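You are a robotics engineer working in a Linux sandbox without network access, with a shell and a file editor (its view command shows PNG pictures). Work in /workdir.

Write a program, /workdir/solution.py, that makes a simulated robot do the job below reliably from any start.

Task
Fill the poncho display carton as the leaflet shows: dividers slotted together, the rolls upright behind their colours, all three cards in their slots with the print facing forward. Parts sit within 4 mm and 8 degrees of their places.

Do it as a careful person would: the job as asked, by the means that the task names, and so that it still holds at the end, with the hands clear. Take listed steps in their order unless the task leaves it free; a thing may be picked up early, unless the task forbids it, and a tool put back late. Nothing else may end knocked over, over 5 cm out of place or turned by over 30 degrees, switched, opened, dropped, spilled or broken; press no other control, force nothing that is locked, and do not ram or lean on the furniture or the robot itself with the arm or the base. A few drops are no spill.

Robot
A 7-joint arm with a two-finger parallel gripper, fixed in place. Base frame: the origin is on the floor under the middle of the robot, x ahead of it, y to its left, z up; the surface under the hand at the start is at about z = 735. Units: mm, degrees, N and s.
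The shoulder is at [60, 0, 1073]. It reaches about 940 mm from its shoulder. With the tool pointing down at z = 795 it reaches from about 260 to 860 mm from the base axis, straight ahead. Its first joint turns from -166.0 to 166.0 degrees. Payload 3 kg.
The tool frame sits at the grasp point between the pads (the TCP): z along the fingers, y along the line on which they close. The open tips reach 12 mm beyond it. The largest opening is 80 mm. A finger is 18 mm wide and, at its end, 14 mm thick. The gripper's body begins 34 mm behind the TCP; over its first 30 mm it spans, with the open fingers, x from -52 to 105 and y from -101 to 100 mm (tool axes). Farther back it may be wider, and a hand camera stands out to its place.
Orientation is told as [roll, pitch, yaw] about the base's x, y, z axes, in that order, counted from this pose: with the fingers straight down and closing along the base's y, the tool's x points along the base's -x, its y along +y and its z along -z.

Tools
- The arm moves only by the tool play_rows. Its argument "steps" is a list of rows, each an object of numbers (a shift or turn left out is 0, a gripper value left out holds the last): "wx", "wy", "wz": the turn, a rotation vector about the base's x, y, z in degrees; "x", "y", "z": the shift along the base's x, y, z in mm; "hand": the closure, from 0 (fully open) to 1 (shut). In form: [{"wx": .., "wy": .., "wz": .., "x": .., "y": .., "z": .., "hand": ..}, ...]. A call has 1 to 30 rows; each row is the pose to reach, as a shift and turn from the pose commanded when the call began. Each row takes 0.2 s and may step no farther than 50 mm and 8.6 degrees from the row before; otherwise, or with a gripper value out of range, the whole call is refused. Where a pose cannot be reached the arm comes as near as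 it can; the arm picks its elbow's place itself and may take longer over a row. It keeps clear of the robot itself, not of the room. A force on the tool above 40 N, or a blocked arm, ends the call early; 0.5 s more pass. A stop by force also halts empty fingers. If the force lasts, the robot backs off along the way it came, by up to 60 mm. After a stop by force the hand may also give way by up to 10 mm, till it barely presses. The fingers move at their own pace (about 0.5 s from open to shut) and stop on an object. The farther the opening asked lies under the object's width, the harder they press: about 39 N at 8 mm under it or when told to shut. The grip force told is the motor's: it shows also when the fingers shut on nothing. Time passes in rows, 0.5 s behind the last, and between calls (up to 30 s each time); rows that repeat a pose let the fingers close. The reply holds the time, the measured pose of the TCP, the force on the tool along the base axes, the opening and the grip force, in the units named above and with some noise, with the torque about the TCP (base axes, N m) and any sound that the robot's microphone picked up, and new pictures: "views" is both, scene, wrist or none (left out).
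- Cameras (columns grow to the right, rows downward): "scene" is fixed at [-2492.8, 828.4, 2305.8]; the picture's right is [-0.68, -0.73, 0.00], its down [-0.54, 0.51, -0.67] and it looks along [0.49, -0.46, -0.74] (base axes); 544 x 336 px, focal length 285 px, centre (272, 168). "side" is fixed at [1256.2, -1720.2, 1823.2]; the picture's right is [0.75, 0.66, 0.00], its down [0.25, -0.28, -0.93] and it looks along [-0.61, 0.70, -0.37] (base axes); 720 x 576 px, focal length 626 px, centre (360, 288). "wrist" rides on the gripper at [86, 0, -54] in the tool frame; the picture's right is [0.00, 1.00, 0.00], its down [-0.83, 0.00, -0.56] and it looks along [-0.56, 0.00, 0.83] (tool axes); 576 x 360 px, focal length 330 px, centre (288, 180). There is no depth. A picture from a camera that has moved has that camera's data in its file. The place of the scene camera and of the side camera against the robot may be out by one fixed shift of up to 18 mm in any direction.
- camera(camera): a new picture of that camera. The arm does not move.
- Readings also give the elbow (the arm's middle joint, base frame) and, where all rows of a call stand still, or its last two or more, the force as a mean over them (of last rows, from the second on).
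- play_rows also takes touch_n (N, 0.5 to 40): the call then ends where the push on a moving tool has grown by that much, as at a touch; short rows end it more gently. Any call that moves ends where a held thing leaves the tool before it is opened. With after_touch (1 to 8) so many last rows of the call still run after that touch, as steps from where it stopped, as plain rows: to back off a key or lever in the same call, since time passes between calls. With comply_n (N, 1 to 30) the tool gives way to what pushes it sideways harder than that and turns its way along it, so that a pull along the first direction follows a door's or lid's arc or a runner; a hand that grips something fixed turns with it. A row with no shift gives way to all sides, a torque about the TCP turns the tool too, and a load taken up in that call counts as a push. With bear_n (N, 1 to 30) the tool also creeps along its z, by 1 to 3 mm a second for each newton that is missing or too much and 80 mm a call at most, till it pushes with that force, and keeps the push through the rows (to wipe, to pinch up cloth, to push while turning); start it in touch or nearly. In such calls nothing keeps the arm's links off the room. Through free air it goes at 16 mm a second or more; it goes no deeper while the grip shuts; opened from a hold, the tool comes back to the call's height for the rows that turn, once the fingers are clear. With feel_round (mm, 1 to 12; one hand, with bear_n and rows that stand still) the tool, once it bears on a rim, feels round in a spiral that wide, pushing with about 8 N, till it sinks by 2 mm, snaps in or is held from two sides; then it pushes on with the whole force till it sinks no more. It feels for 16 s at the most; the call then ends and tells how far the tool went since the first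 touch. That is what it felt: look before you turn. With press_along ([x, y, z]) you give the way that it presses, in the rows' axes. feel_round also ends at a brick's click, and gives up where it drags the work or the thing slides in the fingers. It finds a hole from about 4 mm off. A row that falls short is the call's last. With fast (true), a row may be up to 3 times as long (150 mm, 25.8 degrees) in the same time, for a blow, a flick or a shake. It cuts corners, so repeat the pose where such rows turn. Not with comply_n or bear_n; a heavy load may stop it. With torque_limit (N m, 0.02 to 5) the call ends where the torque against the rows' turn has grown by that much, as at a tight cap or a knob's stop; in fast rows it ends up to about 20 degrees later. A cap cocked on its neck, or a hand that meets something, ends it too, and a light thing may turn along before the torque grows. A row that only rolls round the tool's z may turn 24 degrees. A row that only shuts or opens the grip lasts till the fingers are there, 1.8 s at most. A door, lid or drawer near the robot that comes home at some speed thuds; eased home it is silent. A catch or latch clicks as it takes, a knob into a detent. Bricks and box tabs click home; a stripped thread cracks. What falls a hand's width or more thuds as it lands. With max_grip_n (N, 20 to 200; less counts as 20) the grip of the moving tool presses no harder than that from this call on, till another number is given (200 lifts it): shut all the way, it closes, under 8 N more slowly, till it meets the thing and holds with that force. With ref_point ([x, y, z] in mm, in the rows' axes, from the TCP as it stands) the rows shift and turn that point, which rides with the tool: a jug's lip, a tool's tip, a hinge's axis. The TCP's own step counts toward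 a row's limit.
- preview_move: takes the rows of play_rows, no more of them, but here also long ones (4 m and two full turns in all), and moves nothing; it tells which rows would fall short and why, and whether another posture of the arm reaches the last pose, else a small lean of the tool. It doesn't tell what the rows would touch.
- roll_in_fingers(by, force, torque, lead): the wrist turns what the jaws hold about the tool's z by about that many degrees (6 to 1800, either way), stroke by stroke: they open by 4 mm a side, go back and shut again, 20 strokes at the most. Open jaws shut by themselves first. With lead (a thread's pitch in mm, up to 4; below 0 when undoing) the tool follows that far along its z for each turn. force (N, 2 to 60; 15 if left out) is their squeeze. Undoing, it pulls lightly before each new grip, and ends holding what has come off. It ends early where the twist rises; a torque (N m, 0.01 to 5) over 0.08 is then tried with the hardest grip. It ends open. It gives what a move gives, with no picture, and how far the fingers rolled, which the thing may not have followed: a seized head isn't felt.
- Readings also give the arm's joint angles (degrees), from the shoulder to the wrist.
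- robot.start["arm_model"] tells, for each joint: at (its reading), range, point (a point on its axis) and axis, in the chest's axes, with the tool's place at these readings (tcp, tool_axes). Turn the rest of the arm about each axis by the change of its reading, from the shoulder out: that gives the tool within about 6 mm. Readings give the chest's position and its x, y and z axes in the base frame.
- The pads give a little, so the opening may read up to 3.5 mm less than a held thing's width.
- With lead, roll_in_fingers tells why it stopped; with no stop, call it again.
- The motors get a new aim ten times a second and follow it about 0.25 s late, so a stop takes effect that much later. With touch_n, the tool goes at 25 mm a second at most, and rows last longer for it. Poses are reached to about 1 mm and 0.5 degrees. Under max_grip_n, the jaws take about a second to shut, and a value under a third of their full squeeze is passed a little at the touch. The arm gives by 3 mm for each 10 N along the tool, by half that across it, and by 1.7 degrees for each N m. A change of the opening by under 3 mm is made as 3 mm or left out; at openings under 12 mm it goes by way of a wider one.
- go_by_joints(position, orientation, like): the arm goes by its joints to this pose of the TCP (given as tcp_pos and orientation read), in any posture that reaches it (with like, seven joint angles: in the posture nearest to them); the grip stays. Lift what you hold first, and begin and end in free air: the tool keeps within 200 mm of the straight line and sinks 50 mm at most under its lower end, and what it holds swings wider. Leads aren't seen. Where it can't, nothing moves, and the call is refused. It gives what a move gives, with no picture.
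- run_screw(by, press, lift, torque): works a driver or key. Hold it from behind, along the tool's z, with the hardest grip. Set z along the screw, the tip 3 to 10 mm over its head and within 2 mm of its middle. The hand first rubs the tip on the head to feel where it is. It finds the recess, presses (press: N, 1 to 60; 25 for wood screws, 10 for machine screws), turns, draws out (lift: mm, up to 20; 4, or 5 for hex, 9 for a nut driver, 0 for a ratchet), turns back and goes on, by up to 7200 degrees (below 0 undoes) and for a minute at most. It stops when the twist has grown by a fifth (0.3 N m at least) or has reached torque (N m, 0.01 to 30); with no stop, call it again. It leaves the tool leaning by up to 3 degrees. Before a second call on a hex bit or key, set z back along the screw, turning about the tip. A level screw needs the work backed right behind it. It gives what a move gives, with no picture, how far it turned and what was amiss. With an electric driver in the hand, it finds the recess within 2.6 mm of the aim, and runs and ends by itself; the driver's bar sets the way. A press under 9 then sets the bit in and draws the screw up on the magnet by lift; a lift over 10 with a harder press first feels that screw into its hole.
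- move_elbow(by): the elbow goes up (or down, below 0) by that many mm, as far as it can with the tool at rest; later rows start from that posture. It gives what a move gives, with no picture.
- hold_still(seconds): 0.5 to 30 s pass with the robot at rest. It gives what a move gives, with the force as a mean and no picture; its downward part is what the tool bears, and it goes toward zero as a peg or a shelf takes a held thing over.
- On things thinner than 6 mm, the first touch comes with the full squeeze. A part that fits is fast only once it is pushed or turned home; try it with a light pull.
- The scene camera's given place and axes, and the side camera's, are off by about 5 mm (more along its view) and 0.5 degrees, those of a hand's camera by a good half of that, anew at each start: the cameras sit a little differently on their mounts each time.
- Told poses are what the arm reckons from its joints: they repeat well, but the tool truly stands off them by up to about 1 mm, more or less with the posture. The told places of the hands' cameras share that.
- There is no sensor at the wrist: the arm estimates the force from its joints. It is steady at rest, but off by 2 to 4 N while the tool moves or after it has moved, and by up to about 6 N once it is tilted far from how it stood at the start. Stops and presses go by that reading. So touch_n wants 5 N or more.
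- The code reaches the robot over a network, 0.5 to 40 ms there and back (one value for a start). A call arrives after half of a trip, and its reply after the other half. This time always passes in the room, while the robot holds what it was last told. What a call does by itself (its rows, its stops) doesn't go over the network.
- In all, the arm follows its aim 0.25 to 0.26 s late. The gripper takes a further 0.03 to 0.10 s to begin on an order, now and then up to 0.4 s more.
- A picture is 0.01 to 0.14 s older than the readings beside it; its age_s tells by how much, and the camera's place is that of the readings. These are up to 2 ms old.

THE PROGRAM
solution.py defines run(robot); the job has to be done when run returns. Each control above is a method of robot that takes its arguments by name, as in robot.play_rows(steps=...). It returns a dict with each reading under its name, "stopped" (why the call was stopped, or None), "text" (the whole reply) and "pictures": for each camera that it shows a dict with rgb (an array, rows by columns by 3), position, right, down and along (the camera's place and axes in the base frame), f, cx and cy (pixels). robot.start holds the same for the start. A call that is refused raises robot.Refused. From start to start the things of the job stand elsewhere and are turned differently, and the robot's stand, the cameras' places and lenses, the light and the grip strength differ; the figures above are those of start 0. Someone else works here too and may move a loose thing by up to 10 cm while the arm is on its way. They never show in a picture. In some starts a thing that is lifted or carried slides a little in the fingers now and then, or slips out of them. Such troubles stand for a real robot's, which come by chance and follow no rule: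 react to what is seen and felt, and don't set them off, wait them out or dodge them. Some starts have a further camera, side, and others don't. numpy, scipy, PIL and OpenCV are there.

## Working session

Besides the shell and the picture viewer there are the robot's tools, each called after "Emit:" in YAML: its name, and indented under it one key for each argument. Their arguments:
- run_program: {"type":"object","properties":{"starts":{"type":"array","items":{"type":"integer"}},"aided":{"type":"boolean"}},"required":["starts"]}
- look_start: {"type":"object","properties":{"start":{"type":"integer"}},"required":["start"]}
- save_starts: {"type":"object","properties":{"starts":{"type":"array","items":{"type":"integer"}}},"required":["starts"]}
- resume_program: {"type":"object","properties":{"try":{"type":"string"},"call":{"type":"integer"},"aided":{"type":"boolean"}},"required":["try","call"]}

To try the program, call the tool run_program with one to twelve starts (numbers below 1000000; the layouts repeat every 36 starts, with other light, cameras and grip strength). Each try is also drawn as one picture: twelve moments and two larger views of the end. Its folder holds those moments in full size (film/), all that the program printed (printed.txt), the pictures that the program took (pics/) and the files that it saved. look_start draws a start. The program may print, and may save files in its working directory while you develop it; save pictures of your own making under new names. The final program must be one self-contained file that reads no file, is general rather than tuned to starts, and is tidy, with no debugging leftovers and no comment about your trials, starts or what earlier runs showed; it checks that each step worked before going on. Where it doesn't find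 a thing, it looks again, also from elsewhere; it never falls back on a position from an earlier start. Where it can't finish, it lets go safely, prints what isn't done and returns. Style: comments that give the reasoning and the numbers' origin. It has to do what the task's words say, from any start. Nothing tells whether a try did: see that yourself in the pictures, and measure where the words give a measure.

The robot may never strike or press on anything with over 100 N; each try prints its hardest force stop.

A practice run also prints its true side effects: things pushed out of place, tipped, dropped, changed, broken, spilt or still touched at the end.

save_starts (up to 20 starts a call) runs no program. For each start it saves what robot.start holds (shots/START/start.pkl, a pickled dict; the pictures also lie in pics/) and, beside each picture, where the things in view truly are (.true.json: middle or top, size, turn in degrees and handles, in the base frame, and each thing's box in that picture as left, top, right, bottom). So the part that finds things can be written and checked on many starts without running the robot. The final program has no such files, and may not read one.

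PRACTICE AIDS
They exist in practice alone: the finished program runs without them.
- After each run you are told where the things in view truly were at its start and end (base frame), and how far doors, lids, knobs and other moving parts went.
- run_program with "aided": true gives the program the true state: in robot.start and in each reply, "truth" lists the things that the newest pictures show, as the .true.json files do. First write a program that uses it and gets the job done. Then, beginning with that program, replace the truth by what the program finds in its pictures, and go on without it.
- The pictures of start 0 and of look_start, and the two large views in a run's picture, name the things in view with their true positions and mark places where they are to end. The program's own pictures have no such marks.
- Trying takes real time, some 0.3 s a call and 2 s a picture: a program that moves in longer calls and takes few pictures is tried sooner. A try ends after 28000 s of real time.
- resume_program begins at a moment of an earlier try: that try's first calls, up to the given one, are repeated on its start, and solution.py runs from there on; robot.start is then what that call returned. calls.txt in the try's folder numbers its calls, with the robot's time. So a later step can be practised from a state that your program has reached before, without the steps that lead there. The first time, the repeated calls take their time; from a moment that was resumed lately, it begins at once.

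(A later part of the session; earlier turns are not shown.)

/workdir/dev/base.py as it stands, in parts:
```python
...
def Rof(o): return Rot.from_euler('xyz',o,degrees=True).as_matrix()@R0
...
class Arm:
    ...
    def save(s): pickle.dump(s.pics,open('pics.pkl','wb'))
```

View /tmp/m1.png

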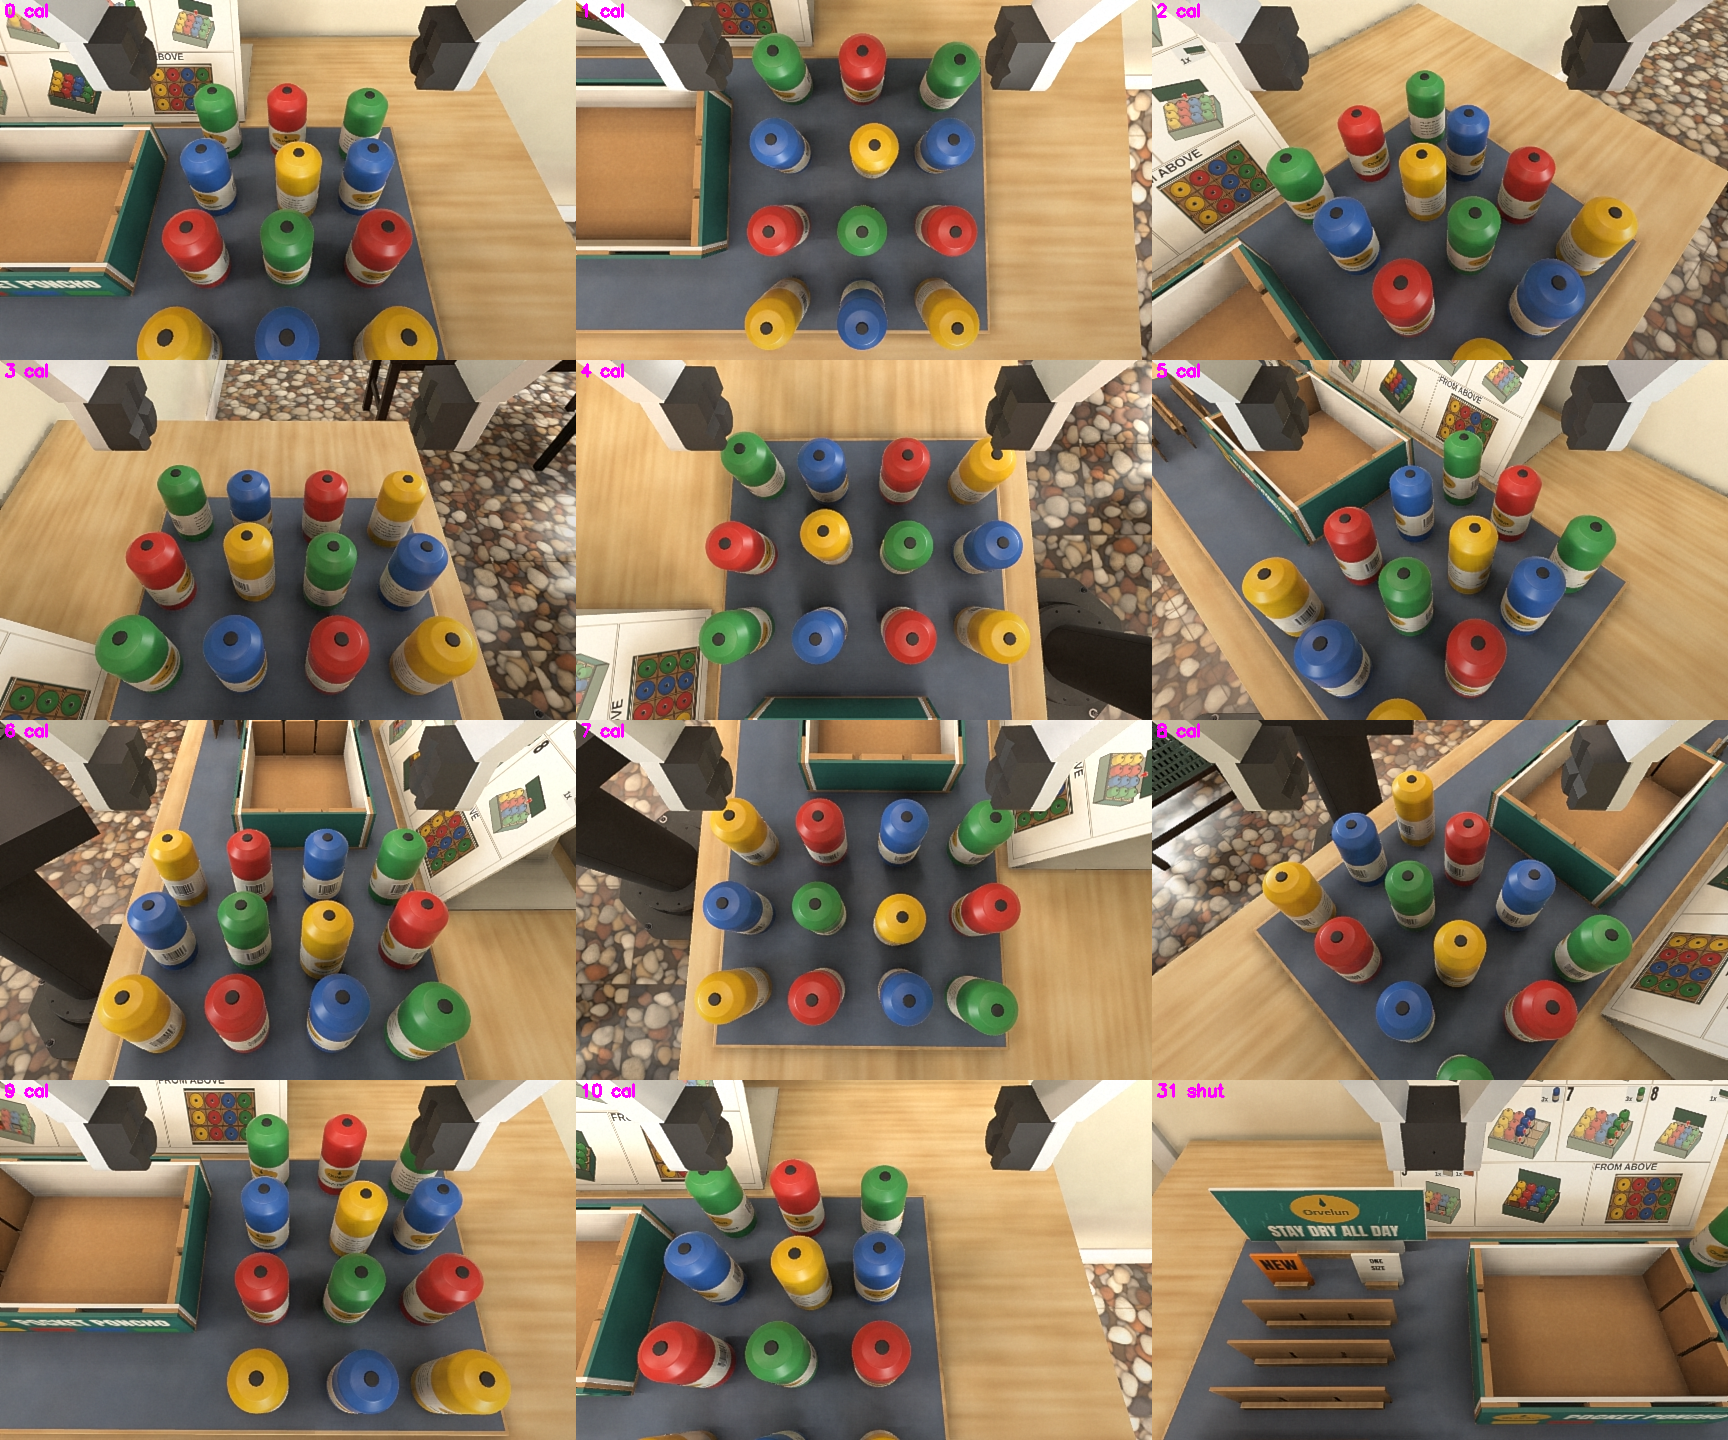

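View /tmp/m2.png

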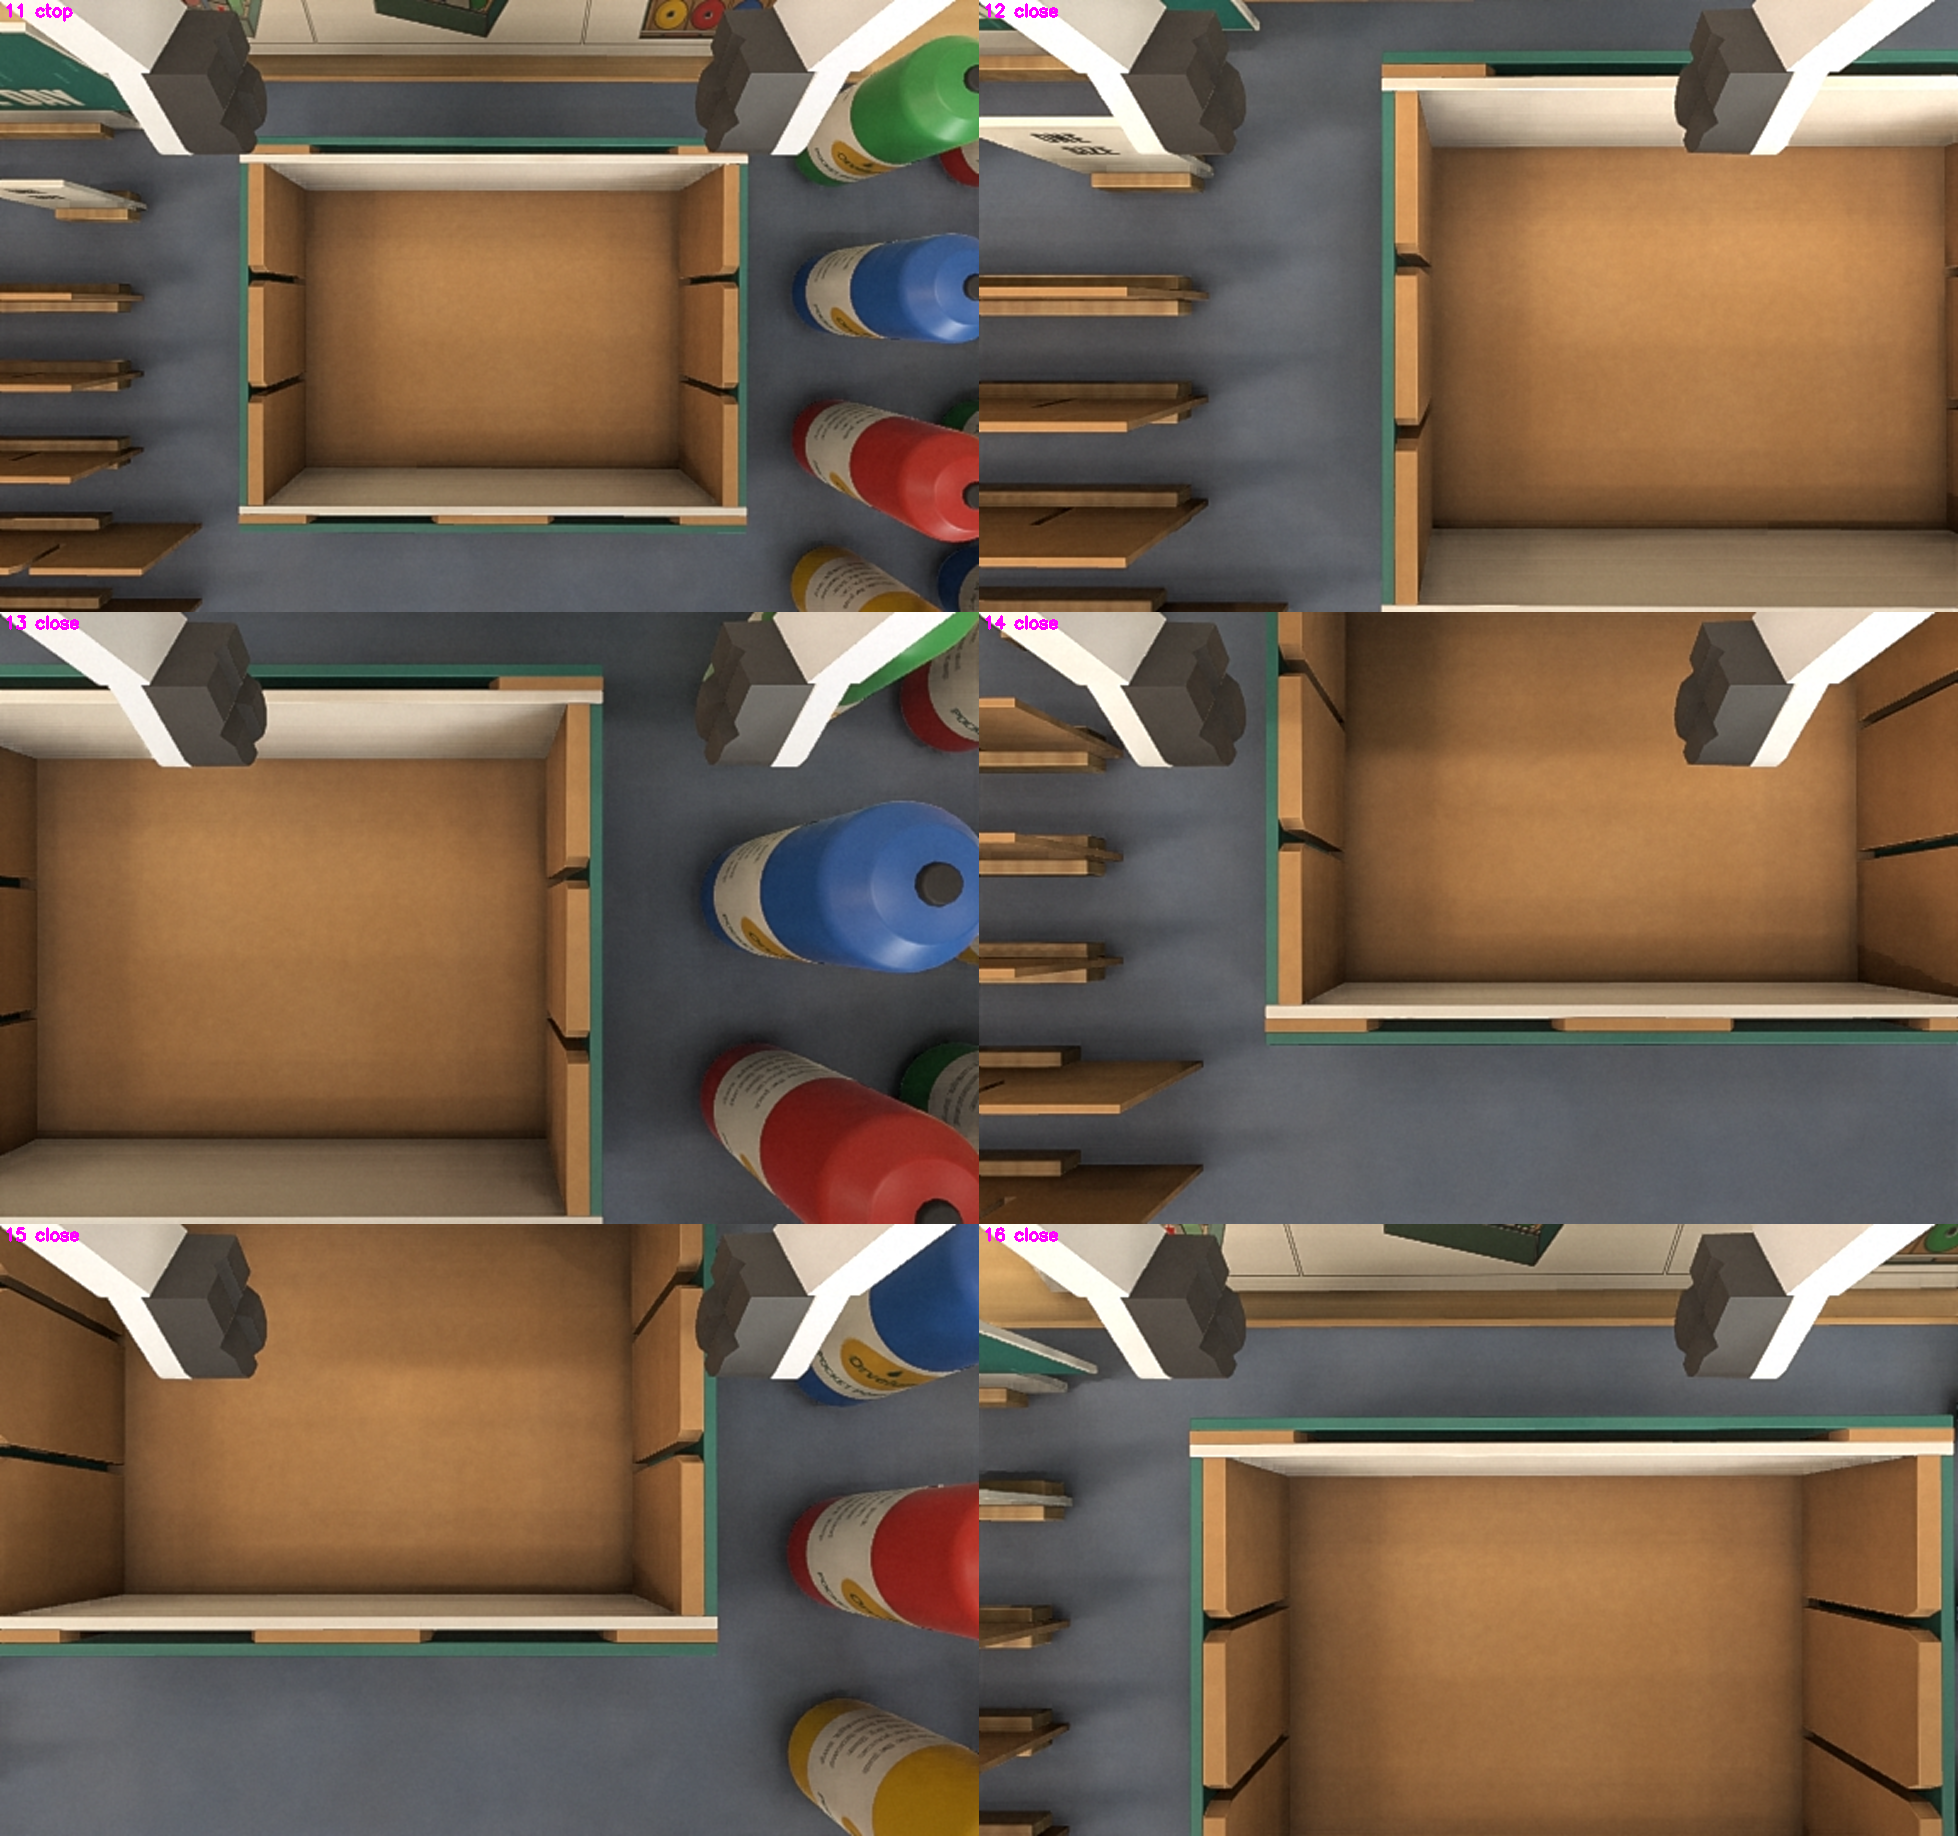

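View /tmp/m3.png

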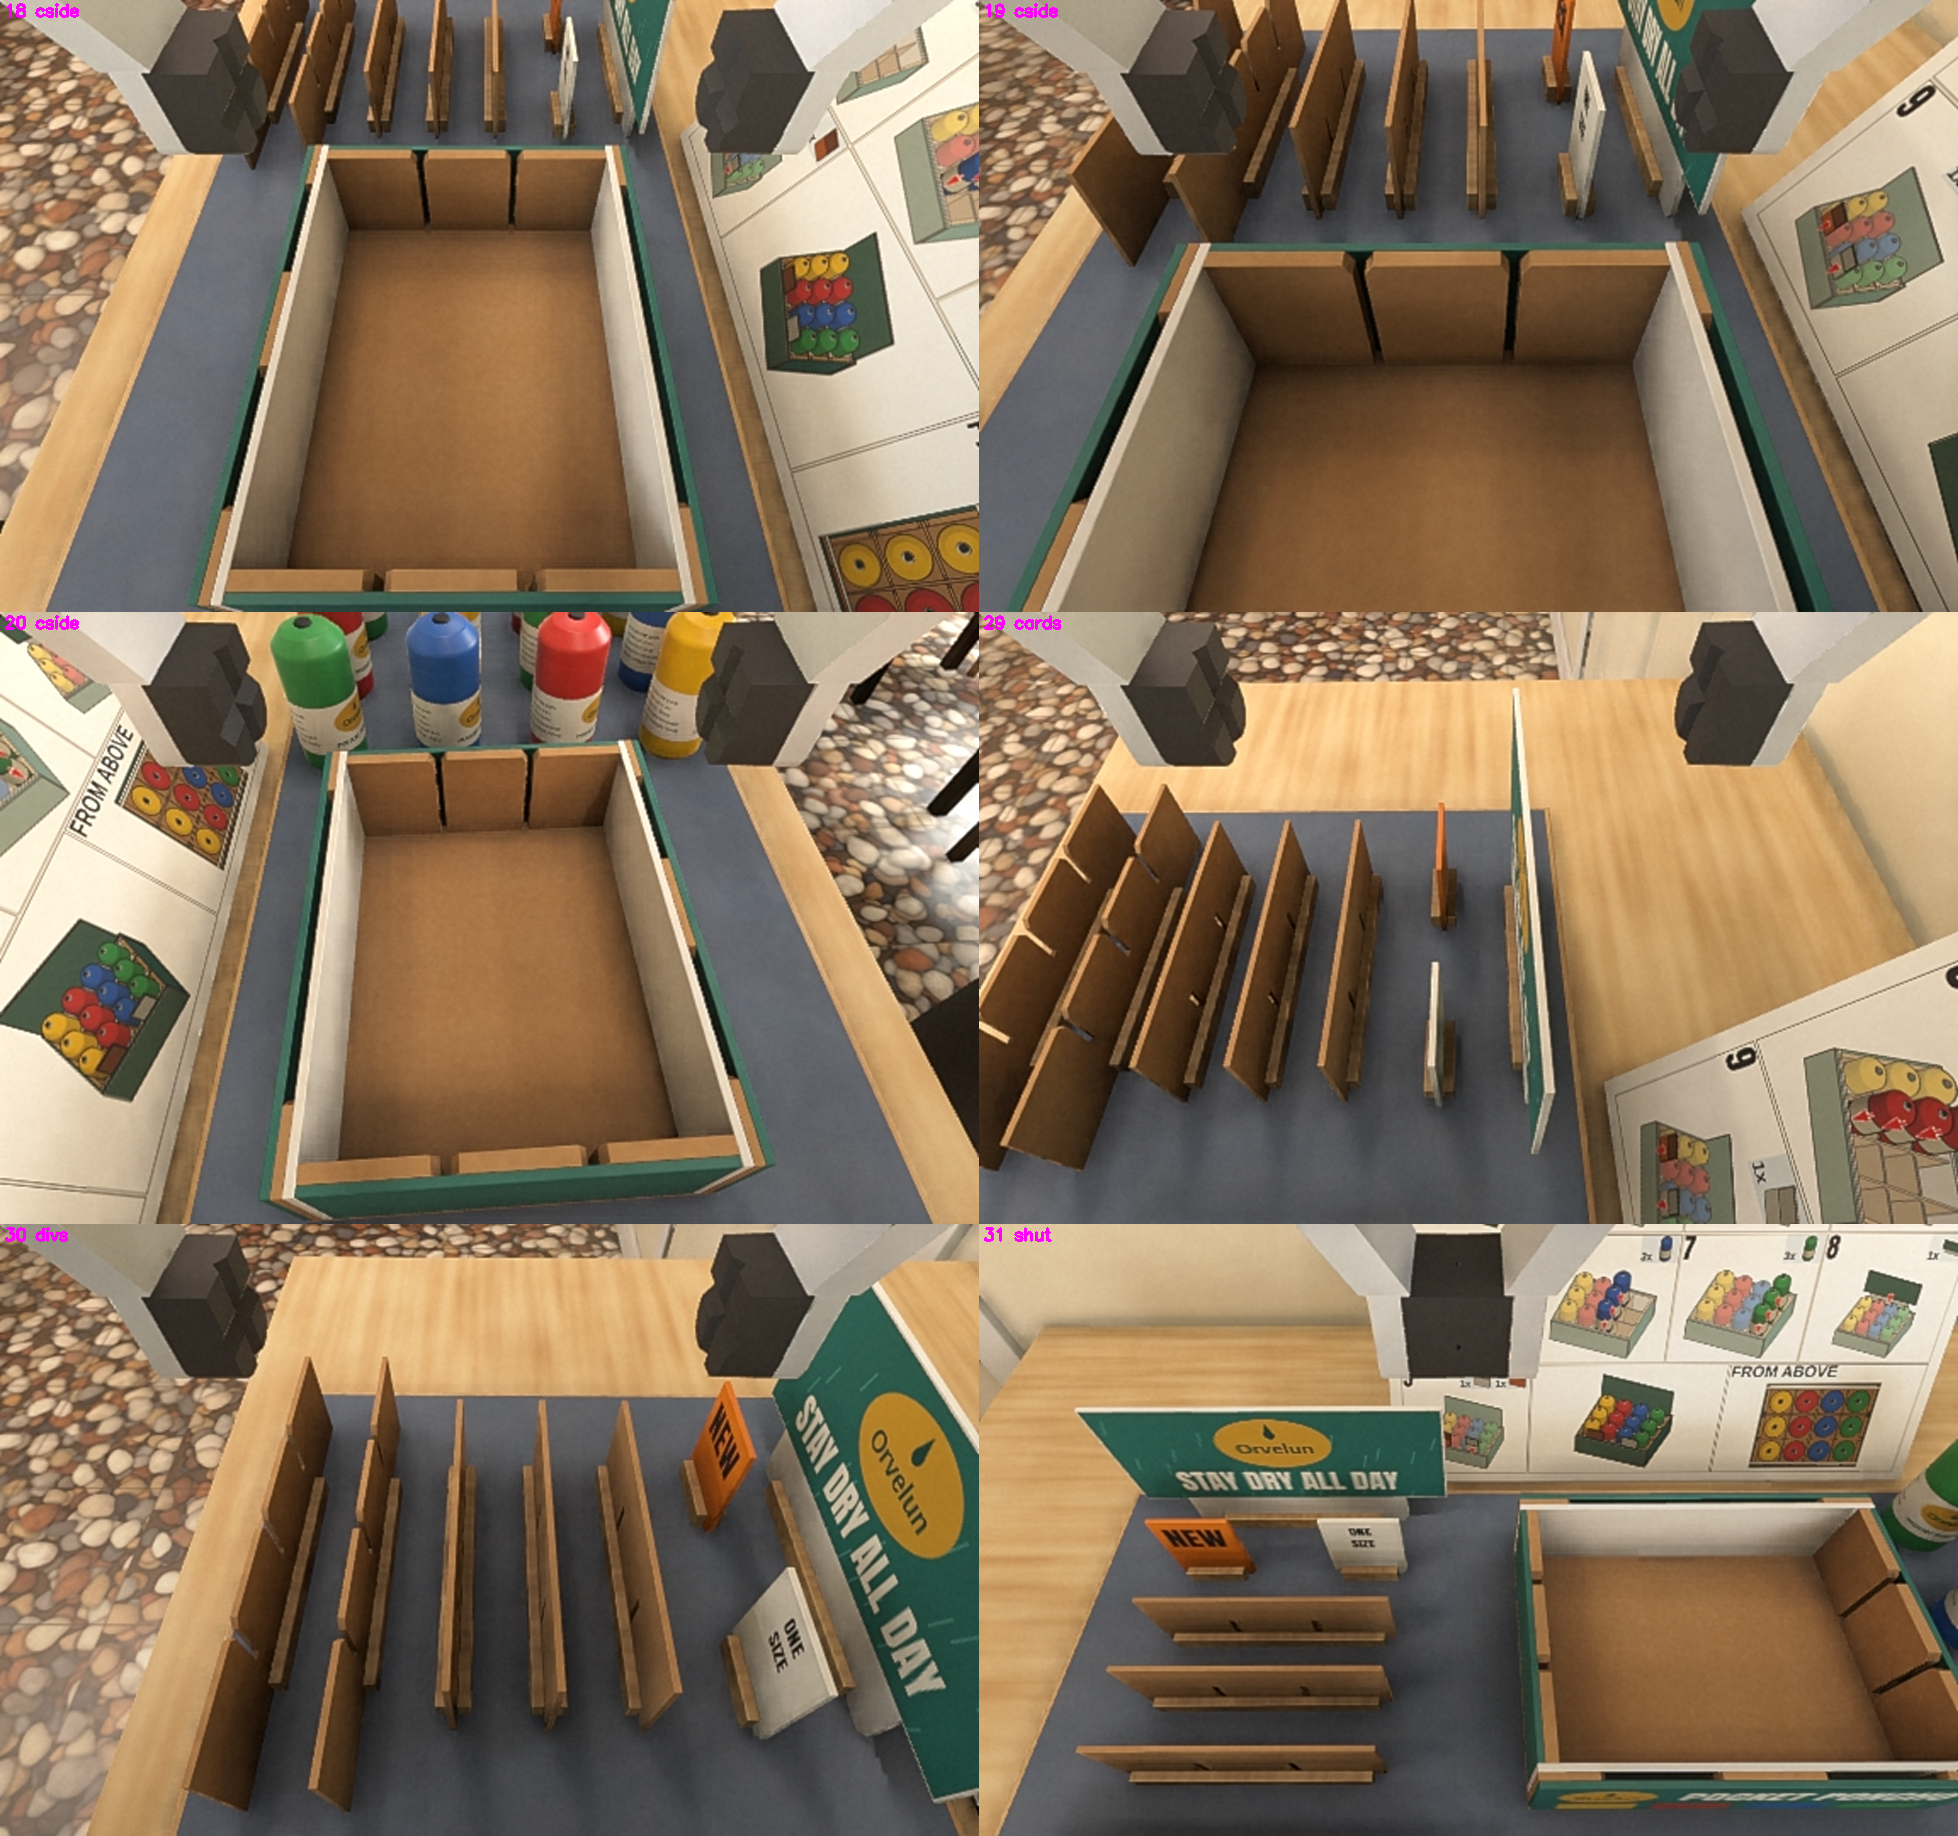

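```bash
cd /workdir; cat > dev/cal0.py <<'E'
import sys; sys.path.insert(0,'dev')
from base import *
from scipy.optimize import least_squares
P=pickle.load(open('runs/005_start0/pics.pkl','rb'))
W=Rot.from_euler('z',45,degrees=True).as_matrix()
def camRt(p):
    R=np.array([p['right'],p['down'],p['along']]).T
    U,_,V=np.linalg.svd(R); return U@V,np.array(p['position'],float)
for p in P[:12]:
    R,t=camRt(p); T=Rof(p['ori'])
    if __name__=='__main__': print(T.T@(t-p['tcp']),Rot.from_matrix(T.T@R).as_euler('xyz',degrees=True),p['f'],p['cx'],p['cy'])
def cam(p,x):
    R,t=camRt(p); return R@Rot.from_rotvec(x[3:6],degrees=True).as_matrix(), t+R@x[:3]
def proj(p,X,x,k=(0,0)):
    R,t=cam(p,x); c=(np.atleast_2d(X)-t)@R; n=c[:,:2]/c[:,2:]
    n=n*(1+k[0]+k[1]*(n**2).sum(1,keepdims=True))
    return n*p['f']+[p['cx']-.5,p['cy']-.5]
D=np.array([[549,119],[611,281],[433,235],[607,177],[665,351],[491,293],[665,235],[491,177],[549,351],[722,282],[549,235],[607,409]],float)
D=np.c_[D,np.full(12,846.)]
def dot(img,uv,r):
    v=img.max(2).astype(np.float32)
    x0,y0=int(round(uv[0])),int(round(uv[1])); h=int(r*2.2)+1
    if x0-h<0 or y0-h<0 or x0+h>=576 or y0+h>=360: return None
    w=v[y0-h:y0+h+1,x0-h:x0+h+1]; rgb=img[y0-h:y0+h+1,x0-h:x0+h+1].astype(np.float32)
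    ch=rgb.max(2)-rgb.min(2)
    m=(ch<25)&(w<90)
    n,l=cv2.connectedComponents(m.astype(np.uint8))
    ids=[(np.hypot(*(np.argwhere(l==i).mean(0)-h)),i) for i in range(1,n) if (l==i).sum()>r*r]
    if not ids: return None
    i=min(ids)[1]; m=(l==i)
    if m[0].any() or m[-1].any() or m[:,0].any() or m[:,-1].any(): return None
    c=np.argwhere(m).mean(0)[::-1]+[x0-h,y0-h]
    pts=[]
    for a in np.arange(0,6.28,0.2):
        s=np.arange(0,r*1.8,0.1); xs=(c[0]+s*np.cos(a)).astype(np.float32); ys=(c[1]+s*np.sin(a)).astype(np.float32)
        pr=cv2.remap(v,xs[None],ys[None],cv2.INTER_LINEAR)[0]; g=np.gradient(np.convolve(np.pad(pr,5,'edge'),np.ones(11)/11,'valid'))
        j=g.argmax(); pts.append((xs[j],ys[j]))
    e=cv2.fitEllipse(np.array(pts,np.float32)); return np.array(e[0]),e[1]
obs=[]
for i,p in enumerate(P[:11]):
    uv=proj(p,D,np.zeros(6)); R,t=camRt(p)
    for j in range(12):
        d=(D[j]-t)@R[:,2]; r=dot(p['rgb'],uv[j],5.5*330/d)
        if r is not None: obs.append((i,j,r[0],max(r[1])*d/330))
def res(z,free):
    x=z[:6]; k=z[6:8]*free; X=np.c_[z[9:].reshape(12,2),np.full(12,z[8])]
    return np.concatenate([proj(P[i],X[j],x,k)[0]-uv for i,j,uv,_ in obs])
if __name__=='__main__':
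  print(len(obs),np.median([o[3] for o in obs]))
  for free in ([1,1],[0,1],[0,0]):
    s=least_squares(res,np.r_[np.zeros(8),846,D[:,:2].ravel()],args=(np.array(free),),loss='soft_l1',f_scale=.3)
    r=s.fun.reshape(-1,2); print(free,s.x[:6],s.x[6:8]*1000,s.x[8],'rms',r.std())
    print((s.x[9:].reshape(12,2)-D[:,:2]).mean(0), (s.x[9:].reshape(12,2)-D[:,:2]).std(0))
    for i in range(11):
        m=[o[0]==i for o in obs]; print('  ',i,r[m].mean(0),r[m].std(0))
  print(s.x[9:].reshape(12,2)@W[:2,:2])
  np.save('/tmp/cal0.npy',s.x[:6])
E
python3 dev/cal0.py
```

```text
[ 87.04   0.01 -53.6 ] [-34.17  -0.05  89.95] 329.6 288.0 180.0
[ 86.49  -0.22 -53.39] [-34.21  -0.09  89.91] 329.6 288.0 180.0
[ 86.8   -0.52 -53.45] [-34.18  -0.05  89.97] 329.6 288.0 180.0
[ 86.25  -0.33 -53.15] [-34.25  -0.03  89.96] 329.6 288.0 180.0
[ 85.69  -0.78 -53.73] [-34.26  -0.05  89.94] 329.6 288.0 180.0
[ 86.91   0.65 -53.1 ] [-34.18  -0.05  89.93] 329.6 288.0 180.0
[ 86.27   0.6  -53.  ] [-34.18   0.06  89.92] 329.6 288.0 180.0
[ 85.72   0.55 -53.49] [-34.2    0.03  89.91] 329.6 288.0 180.0
[ 85.88   0.89 -53.4 ] [-34.19   0.06  89.93] 329.6 288.0 180.0
[ 86.92   0.17 -53.05] [-34.23  -0.06  89.97] 329.6 288.0 180.0
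[ 86.74  -0.33 -53.35] [-34.2   -0.03  89.89] 329.6 288.0 180.0
[ 86.04  -0.04 -53.01] [-34.21  -0.08  89.99] 329.6 288.0 180.0
111 11.28600726160677
[1, 1] [-2.12  3.21  1.76  0.2   0.19  0.08] [0.41 0.26] 842.9964077458586 rms 0.3830926302780911
[-0.71 -0.91] [0.12 0.23]
   0 [ 0.09 -0.14] [0.15 0.53]
   1 [0.42 0.06] [0.11 0.1 ]
   2 [-0.19 -0.46] [0.26 0.88]
   3 [-0.24 -0.48] [0.28 0.79]
   4 [0.19 0.06] [0.06 0.07]
   5 [0.04 0.14] [0.13 0.14]
   6 [-0.1  -0.06] [0.09 0.13]
   7 [ 0.15 -0.17] [0.1 0.1]
   8 [-0.14  0.16] [0.08 0.06]
   9 [-0.16 -0.2 ] [0.07 0.53]
   10 [-0.13  0.03] [0.06 0.06]
[0, 1] [-2.12  3.23  1.87  0.2   0.19  0.08] [-8133.2      0.16] 843.0053262389804 rms 0.3831081791115418
[-0.71 -0.91] [0.12 0.23]
   0 [ 0.09 -0.14] [0.15 0.53]
   1 [0.42 0.06] [0.11 0.1 ]
   2 [-0.19 -0.45] [0.27 0.88]
   3 [-0.24 -0.48] [0.28 0.79]
   4 [0.19 0.06] [0.06 0.07]
   5 [0.04 0.14] [0.13 0.14]
   6 [-0.1  -0.06] [0.09 0.13]
   7 [ 0.15 -0.17] [0.1 0.1]
   8 [-0.15  0.16] [0.08 0.06]
   9 [-0.16 -0.2 ] [0.07 0.53]
   10 [-0.13  0.03] [0.06 0.06]
[0, 0] [-2.12  3.22  1.88  0.2   0.19  0.08] [3626.28 3754.8 ] 843.00480802031 rms 0.38311905924609435
[-0.71 -0.91] [0.12 0.23]
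   0 [ 0.09 -0.14] [0.15 0.53]
   1 [0.42 0.06] [0.11 0.1 ]
   2 [-0.19 -0.45] [0.27 0.88]
   3 [-0.24 -0.48] [0.28 0.79]
   4 [0.19 0.06] [0.06 0.07]
   5 [0.04 0.14] [0.13 0.14]
   6 [-0.1  -0.06] [0.09 0.13]
   7 [ 0.15 -0.17] [0.1 0.1]
   8 [-0.15  0.16] [0.08 0.06]
   9 [-0.16 -0.2 ] [0.07 0.53]
   10 [-0.13  0.03] [0.06 0.06]
[[ 471.07 -304.32]
 [ 630.19 -233.18]
 [ 471.01 -140.21]
 [ 553.19 -304.26]
 [ 717.12 -222.18]
 [ 553.1  -140.09]
 [ 635.25 -304.22]
 [ 471.1  -222.24]
 [ 635.1  -140.16]
 [ 709.22 -311.22]
 [ 553.13 -222.2 ]
 [ 717.22 -140.19]]
```

```bash
cd /workdir; cat > /tmp/b.py <<'E'
import sys; sys.path.insert(0,'dev')
from cal0 import *
import json
for i,p in enumerate(P):
    if 21<i<29: continue
    R,t=camRt(p); T=Rof(p['ori'])
    print(i,t-p['tcp']-T@[86.3,0,-53.5],p['tcp'],p['ori'],p['q'])
for s in range(0,12):
    d=pickle.load(open(f'shots/{s}/start.pkl','rb')); p=d['pictures']['wrist']
    R,t=camRt(p); T=Rof(d['orientation']); m=d['arm_model']
    print(s,T.T@(t-d['tcp_pos']),Rot.from_matrix(T.T@R).as_euler('xyz',degrees=True),p['f'],np.array(m['tcp'])+d['chest position']-d['tcp_pos'])
E
python3 /tmp/b.py
```

```text
0 [-0.54 -0.52  0.1 ] [ 523.4  209.5 1032.4] [0.1, 0.0, 44.9] [ 30.4  -4.2  -6.1 129.4  -0.4  54.7 -20.2]
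1 [ 0.   -0.31  0.  ] [ 597.1  283.7 1046.8] [-0.3, 29.9, 44.9] [ 33.3  32.   -3.8  74.3  -6.  102.5 -15.2]
2 [-0.5  -0.53 -0.05] [ 500.7  263.8 1032.5] [0.4, 0.1, 0.2] [ 35.8  -3.4  -5.  128.5   0.1  54.7  30.6]
3 [-0.2  -0.27 -0.35] [ 524.6  317.5 1032.7] [-0.3, -0.1, -44.8] [ 37.1   4.9  -2.7 118.2   0.1  57.1  79.1]
4 [-0.09 -1.01 -0.05] [ 584.4  257.5 1047.8] [0.1, 25.2, -45.1] [ 25.3  13.7  -6.7 103.9  24.9  75.6  54.7]
5 [-0.65 -0.6  -0.4 ] [ 577.4  186.7 1032.7] [-0.1, 0.0, 89.7] [ 22.6   2.6  -2.8 121.3   0.1  56.  -69.9]
6 [-0.45 -0.4  -0.5 ] [ 631.8  209.7 1032.9] [0.2, 0.0, 134.9] [  19.9   12.5    0.3  108.    -0.1   59.7 -114.6]
7 [-0.76 -0.02 -0.26] [ 571.1  271.1 1047.5] [-0.2, 25.0, 135.4] [ 31.    4.6   3.  118.9 -30.5  55.2 -84.1]
8 [-0.4  -0.89 -0.17] [ 620.1  263.9 1042.7] [0.2, 10.0, 179.7] [  21.9    9.4    4.5  113.3   -7.2   48.7 -149.1]
9 [-0.61 -0.37 -0.34] [ 485.   257.5 1024.9] [-0.1, 9.9, 45.2] [ 28.6  -0.5   3.4 124.4  -2.6  65.6 -11.9]
10 [-0.09 -0.55 -0.07] [ 618.7  209.3 1024.8] [0.0, 10.0, 44.7] [ 26.3  16.   -5.1 102.7  -2.7  70.6 -22.4]
11 [-0.01 -0.07 -0.56] [433.3 509.2 973.1] [-0.2, 34.2, 45.1] [ 47.2  45.7   8.4  62.9  -0.8 105.5   9.8]
12 [-0.14 -0.33 -0.47] [371.2 569.7 888.3] [0.3, 33.8, 45.2] [52.6 53.8 10.4 61.6  0.7 97.6 16. ]
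13 [-0.26 -0.26 -0.73] [491.8 450.3 888.7] [-0.3, 34.3, 44.9] [41.9 48.6  6.3 70.2 -3.5 95.7  3.3]
14 [-0.22 -0.05 -0.57] [350.5 499.6 888.1] [-0.1, 33.8, 44.9] [48.3 38.5 11.3 88.9  0.9 86.2 14.1]
15 [ 0.22 -0.32 -0.54] [421.6 428.5 888.9] [0.2, 33.9, 45.0] [42.  35.7  8.4 92.9 -1.7 85.5  6. ]
16 [ 0.1  -0.43 -0.31] [443.1 559.2 888. ] [0.2, 34.0, 45.0] [ 51.6  73.5   8.3  25.4  -1.6 114.8  11.1]
17 [ 0.09 -0.15 -0.38] [446.9 555.8 888.1] [0.2, 34.1, 45.0] [ 51.2  72.8   8.   26.7  -1.6 114.3  10.7]
18 [-0.58 -0.4  -0.1 ] [445.2 438.9 968. ] [-0.3, 0.2, 134.8] [ 29.   13.6  20.5 118.   -6.6  49.1 -81.5]
19 [-0.79 -0.5  -0.12] [361.3 522.5 898.7] [0.2, -5.1, 135.1] [ 36.1  23.8  23.8 116.3  -6.6  41.  -72.1]
20 [-0.17 -0.35 -0.05] [360.8 523.3 966.8] [-0.4, -0.1, -48.8] [  -5.1   87.4  100.8  106.7  -84.1   99.8 -208.9]
21 [-0.57 -0.63 -0.19] [366.5 515.2 961.4] [-0.3, -0.6, -49.3] [  -3.8   98.8  107.2  107.8  -93.4  109.6 -208.6]
29 [-0.37 -0.73 -0.15] [322.3 666.5 994.7] [0.4, -0.3, 134.8] [ 21.9  73.1  88.2  75.9 -72.7  92.4 -36.9]
30 [-0.34 -0.36 -0.1 ] [208.6 583.3 952. ] [-0.4, 0.2, 135.2] [  8.2  73.5  91.2 108.8 -74.4  86.  -18.6]
31 [-0.06 -0.29 -0.2 ] [ 253.7  537.7 1050. ] [0.0, 0.0, 44.8] [ -3.4  60.6  98.  110.5 -59.8  86.6  63.4]
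0 [ 86.6  -0.7 -53.4] [-34.23  -0.05  89.9 ] 329.6 [-0.2  0.   0.1]
1 [ 85.6  -0.3 -53.6] [-34.25  -0.02  89.93] 329.6 [0.1 0.1 0. ]
2 [ 86.61   0.59 -53.35] [-34.22  -0.05  89.95] 329.6 [ 0.  -0.   0.3]
3 [ 86.71   0.3  -53.5 ] [-34.19   0.01  89.97] 329.6 [0.2 0.1 0.1]
4 [ 85.6   -0.31 -53.2 ] [-34.17  -0.03  89.97] 329.6 [ 0.3 -0.2  0. ]
5 [ 86.5    0.49 -53.4 ] [-34.29  -0.08  90.05] 329.6 [0.1 0.3 0.2]
6 [ 85.5  -0.4 -53.4] [-34.17   0.04  90.05] 329.6 [ 0.1 -0.1 -0.1]
7 [ 86.1   0.5 -53.4] [-34.26   0.09  89.96] 329.6 [-0.1  0.   0. ]
8 [ 86.8   0.5 -53.6] [-34.22  -0.05  90.05] 329.6 [0.  0.1 0.1]
9 [ 87.21  -0.22 -53.35] [-34.25  -0.12  89.97] 329.6 [-0.2 -0.1  0.1]
10 [ 86.11   0.69 -53.35] [-34.19   0.08  90.02] 329.6 [-0.2 -0.  -0.3]
11 [ 86.8   0.4 -53.1] [-34.25  -0.05  89.95] 329.6 [ 0.1  0.1 -0.1]
```

```bash
cd /workdir; cat > dev/ortho.py <<'E'
import sys; sys.path.insert(0,'dev')
from base import *
def camRt(p):
    R=np.array([p['right'],p['down'],p['along']]).T
    U,_,V=np.linalg.svd(R); return U@V,np.array(p['position'],float)
def cam(p,x):
    R,t=camRt(p); return R@Rot.from_rotvec(x[3:6],degrees=True).as_matrix(), t+R@x[:3]
def proj(p,X,x):
    R,t=cam(p,x); c=(np.atleast_2d(X)-t)@R; n=c[:,:2]/c[:,2:]
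    return n*p['f']+[p['cx']-.5,p['cy']-.5]
W=Rot.from_euler('z',45,degrees=True).as_matrix()
def plane(p,x,o,ex,ey,w,h,s,grid=10,W=W):
    """o = top-left corner in bench frame, ex/ey image axes, s px per mm"""
    a,b=np.meshgrid((np.arange(int(w*s))+.5)/s,(np.arange(int(h*s))+.5)/s)
    X=(np.array(o)+a[...,None]*np.array(ex)+b[...,None]*np.array(ey)).reshape(-1,3)@W.T
    uv=proj(p,X,x).reshape(*a.shape,2).astype(np.float32)
    im=cv2.remap(p['rgb'][:,:,::-1].copy(),uv[...,0],uv[...,1],cv2.INTER_CUBIC)
    if grid:
        for e,L,ax in ((ex,w,0),(ey,h,1)):
            o0=np.dot(o,np.abs(e)); sg=np.sum(e)
            for g in range(int(np.floor(min(o0,o0+sg*L))),int(max(o0,o0+sg*L))+1):
                k=int((g-o0)*sg*s); n=14 if g%grid==0 else (8 if g%5==0 else 4)
                if s<5 and g%5: continue
                if ax==0:
                    cv2.line(im,(k,0),(k,n),(255,0,255),1)
                    if g%grid==0: cv2.putText(im,str(g),(k-12,26),0,.4,(255,0,255),1); im[30::6,max(k,0):max(k,0)+1]=(255,0,255)
                else:
                    cv2.line(im,(0,k),(n,k),(255,0,255),1)
                    if g%grid==0: cv2.putText(im,str(g),(16,k+4),0,.4,(255,0,255),1); im[max(k,0):max(k,0)+1,44::6]=(255,0,255)
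    return im
E
cat > /tmp/b.py <<'E'
import sys; sys.path.insert(0,'dev')
from ortho import *
P=pickle.load(open('runs/005_start0/pics.pkl','rb')); x=np.load('/tmp/cal0.npy')
def back(p,uv):
    R,t=cam(p,x); d=R@np.r_[(np.array(uv)-[287.5,179.5])/p['f'],1]; return t,d/np.linalg.norm(d)
def tri(L):
    A=0;b=0
    for i,(a,c),(ox,oy) in L:
        uv=(575-((a-ox+.5)/1.7-.5),359-((c-oy+.5)/1.7-.5))
        t,d=back(P[i],uv); M=np.eye(3)-np.outer(d,d); A=A+M;b=b+M@t
    return np.linalg.solve(A,b)@W
print(tri([(11,(241,156),(0,0)),(12,(1382,77),(979,0)),(16,(1190,1444),(979,1224))]))
print(tri([(11,(240,507),(0,0)),(14,(1266,1006),(979,612)),(18,(320,146),(0,0))]))
print(tri([(11,(746,508),(0,0)),(15,(716,1617),(0,1224))]))
print(tri([(11,(305,190),(0,0)),(12,(1432,146),(979,0)),(16,(1290,1474),(979,1224)),(13,(38,758),(0,612))]))
E
python3 /tmp/b.py
```

```text
[695.83 164.77 808.51]
[534.13 164.47 808.61]
[536.33 -64.88 810.61]
[692.47 154.36 747.99]
```

```bash
cd /workdir; cat > /tmp/b.py <<'E'
import sys; sys.path.insert(0,'dev')
from ortho import *
P=pickle.load(open('runs/005_start0/pics.pkl','rb')); x=np.load('/tmp/cal0.npy')
z=808.8
a=plane(P[14],x,(600,175,z),(0,-1,0),(-1,0,0),150,85,10)
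b=plane(P[15],x,(600,75,z),(0,-1,0),(-1,0,0),150,85,10)
cv2.imwrite('/tmp/m1.png',np.vstack([a,b]))
a=plane(P[16],x,(715,175,z),(0,-1,0),(-1,0,0),150,85,10)
b=plane(P[13],x,(715,75,z),(0,-1,0),(-1,0,0),150,85,10)
cv2.imwrite('/tmp/m2.png',np.vstack([a,b]))
E
python3 /tmp/b.py
```

```text
(no output)
```

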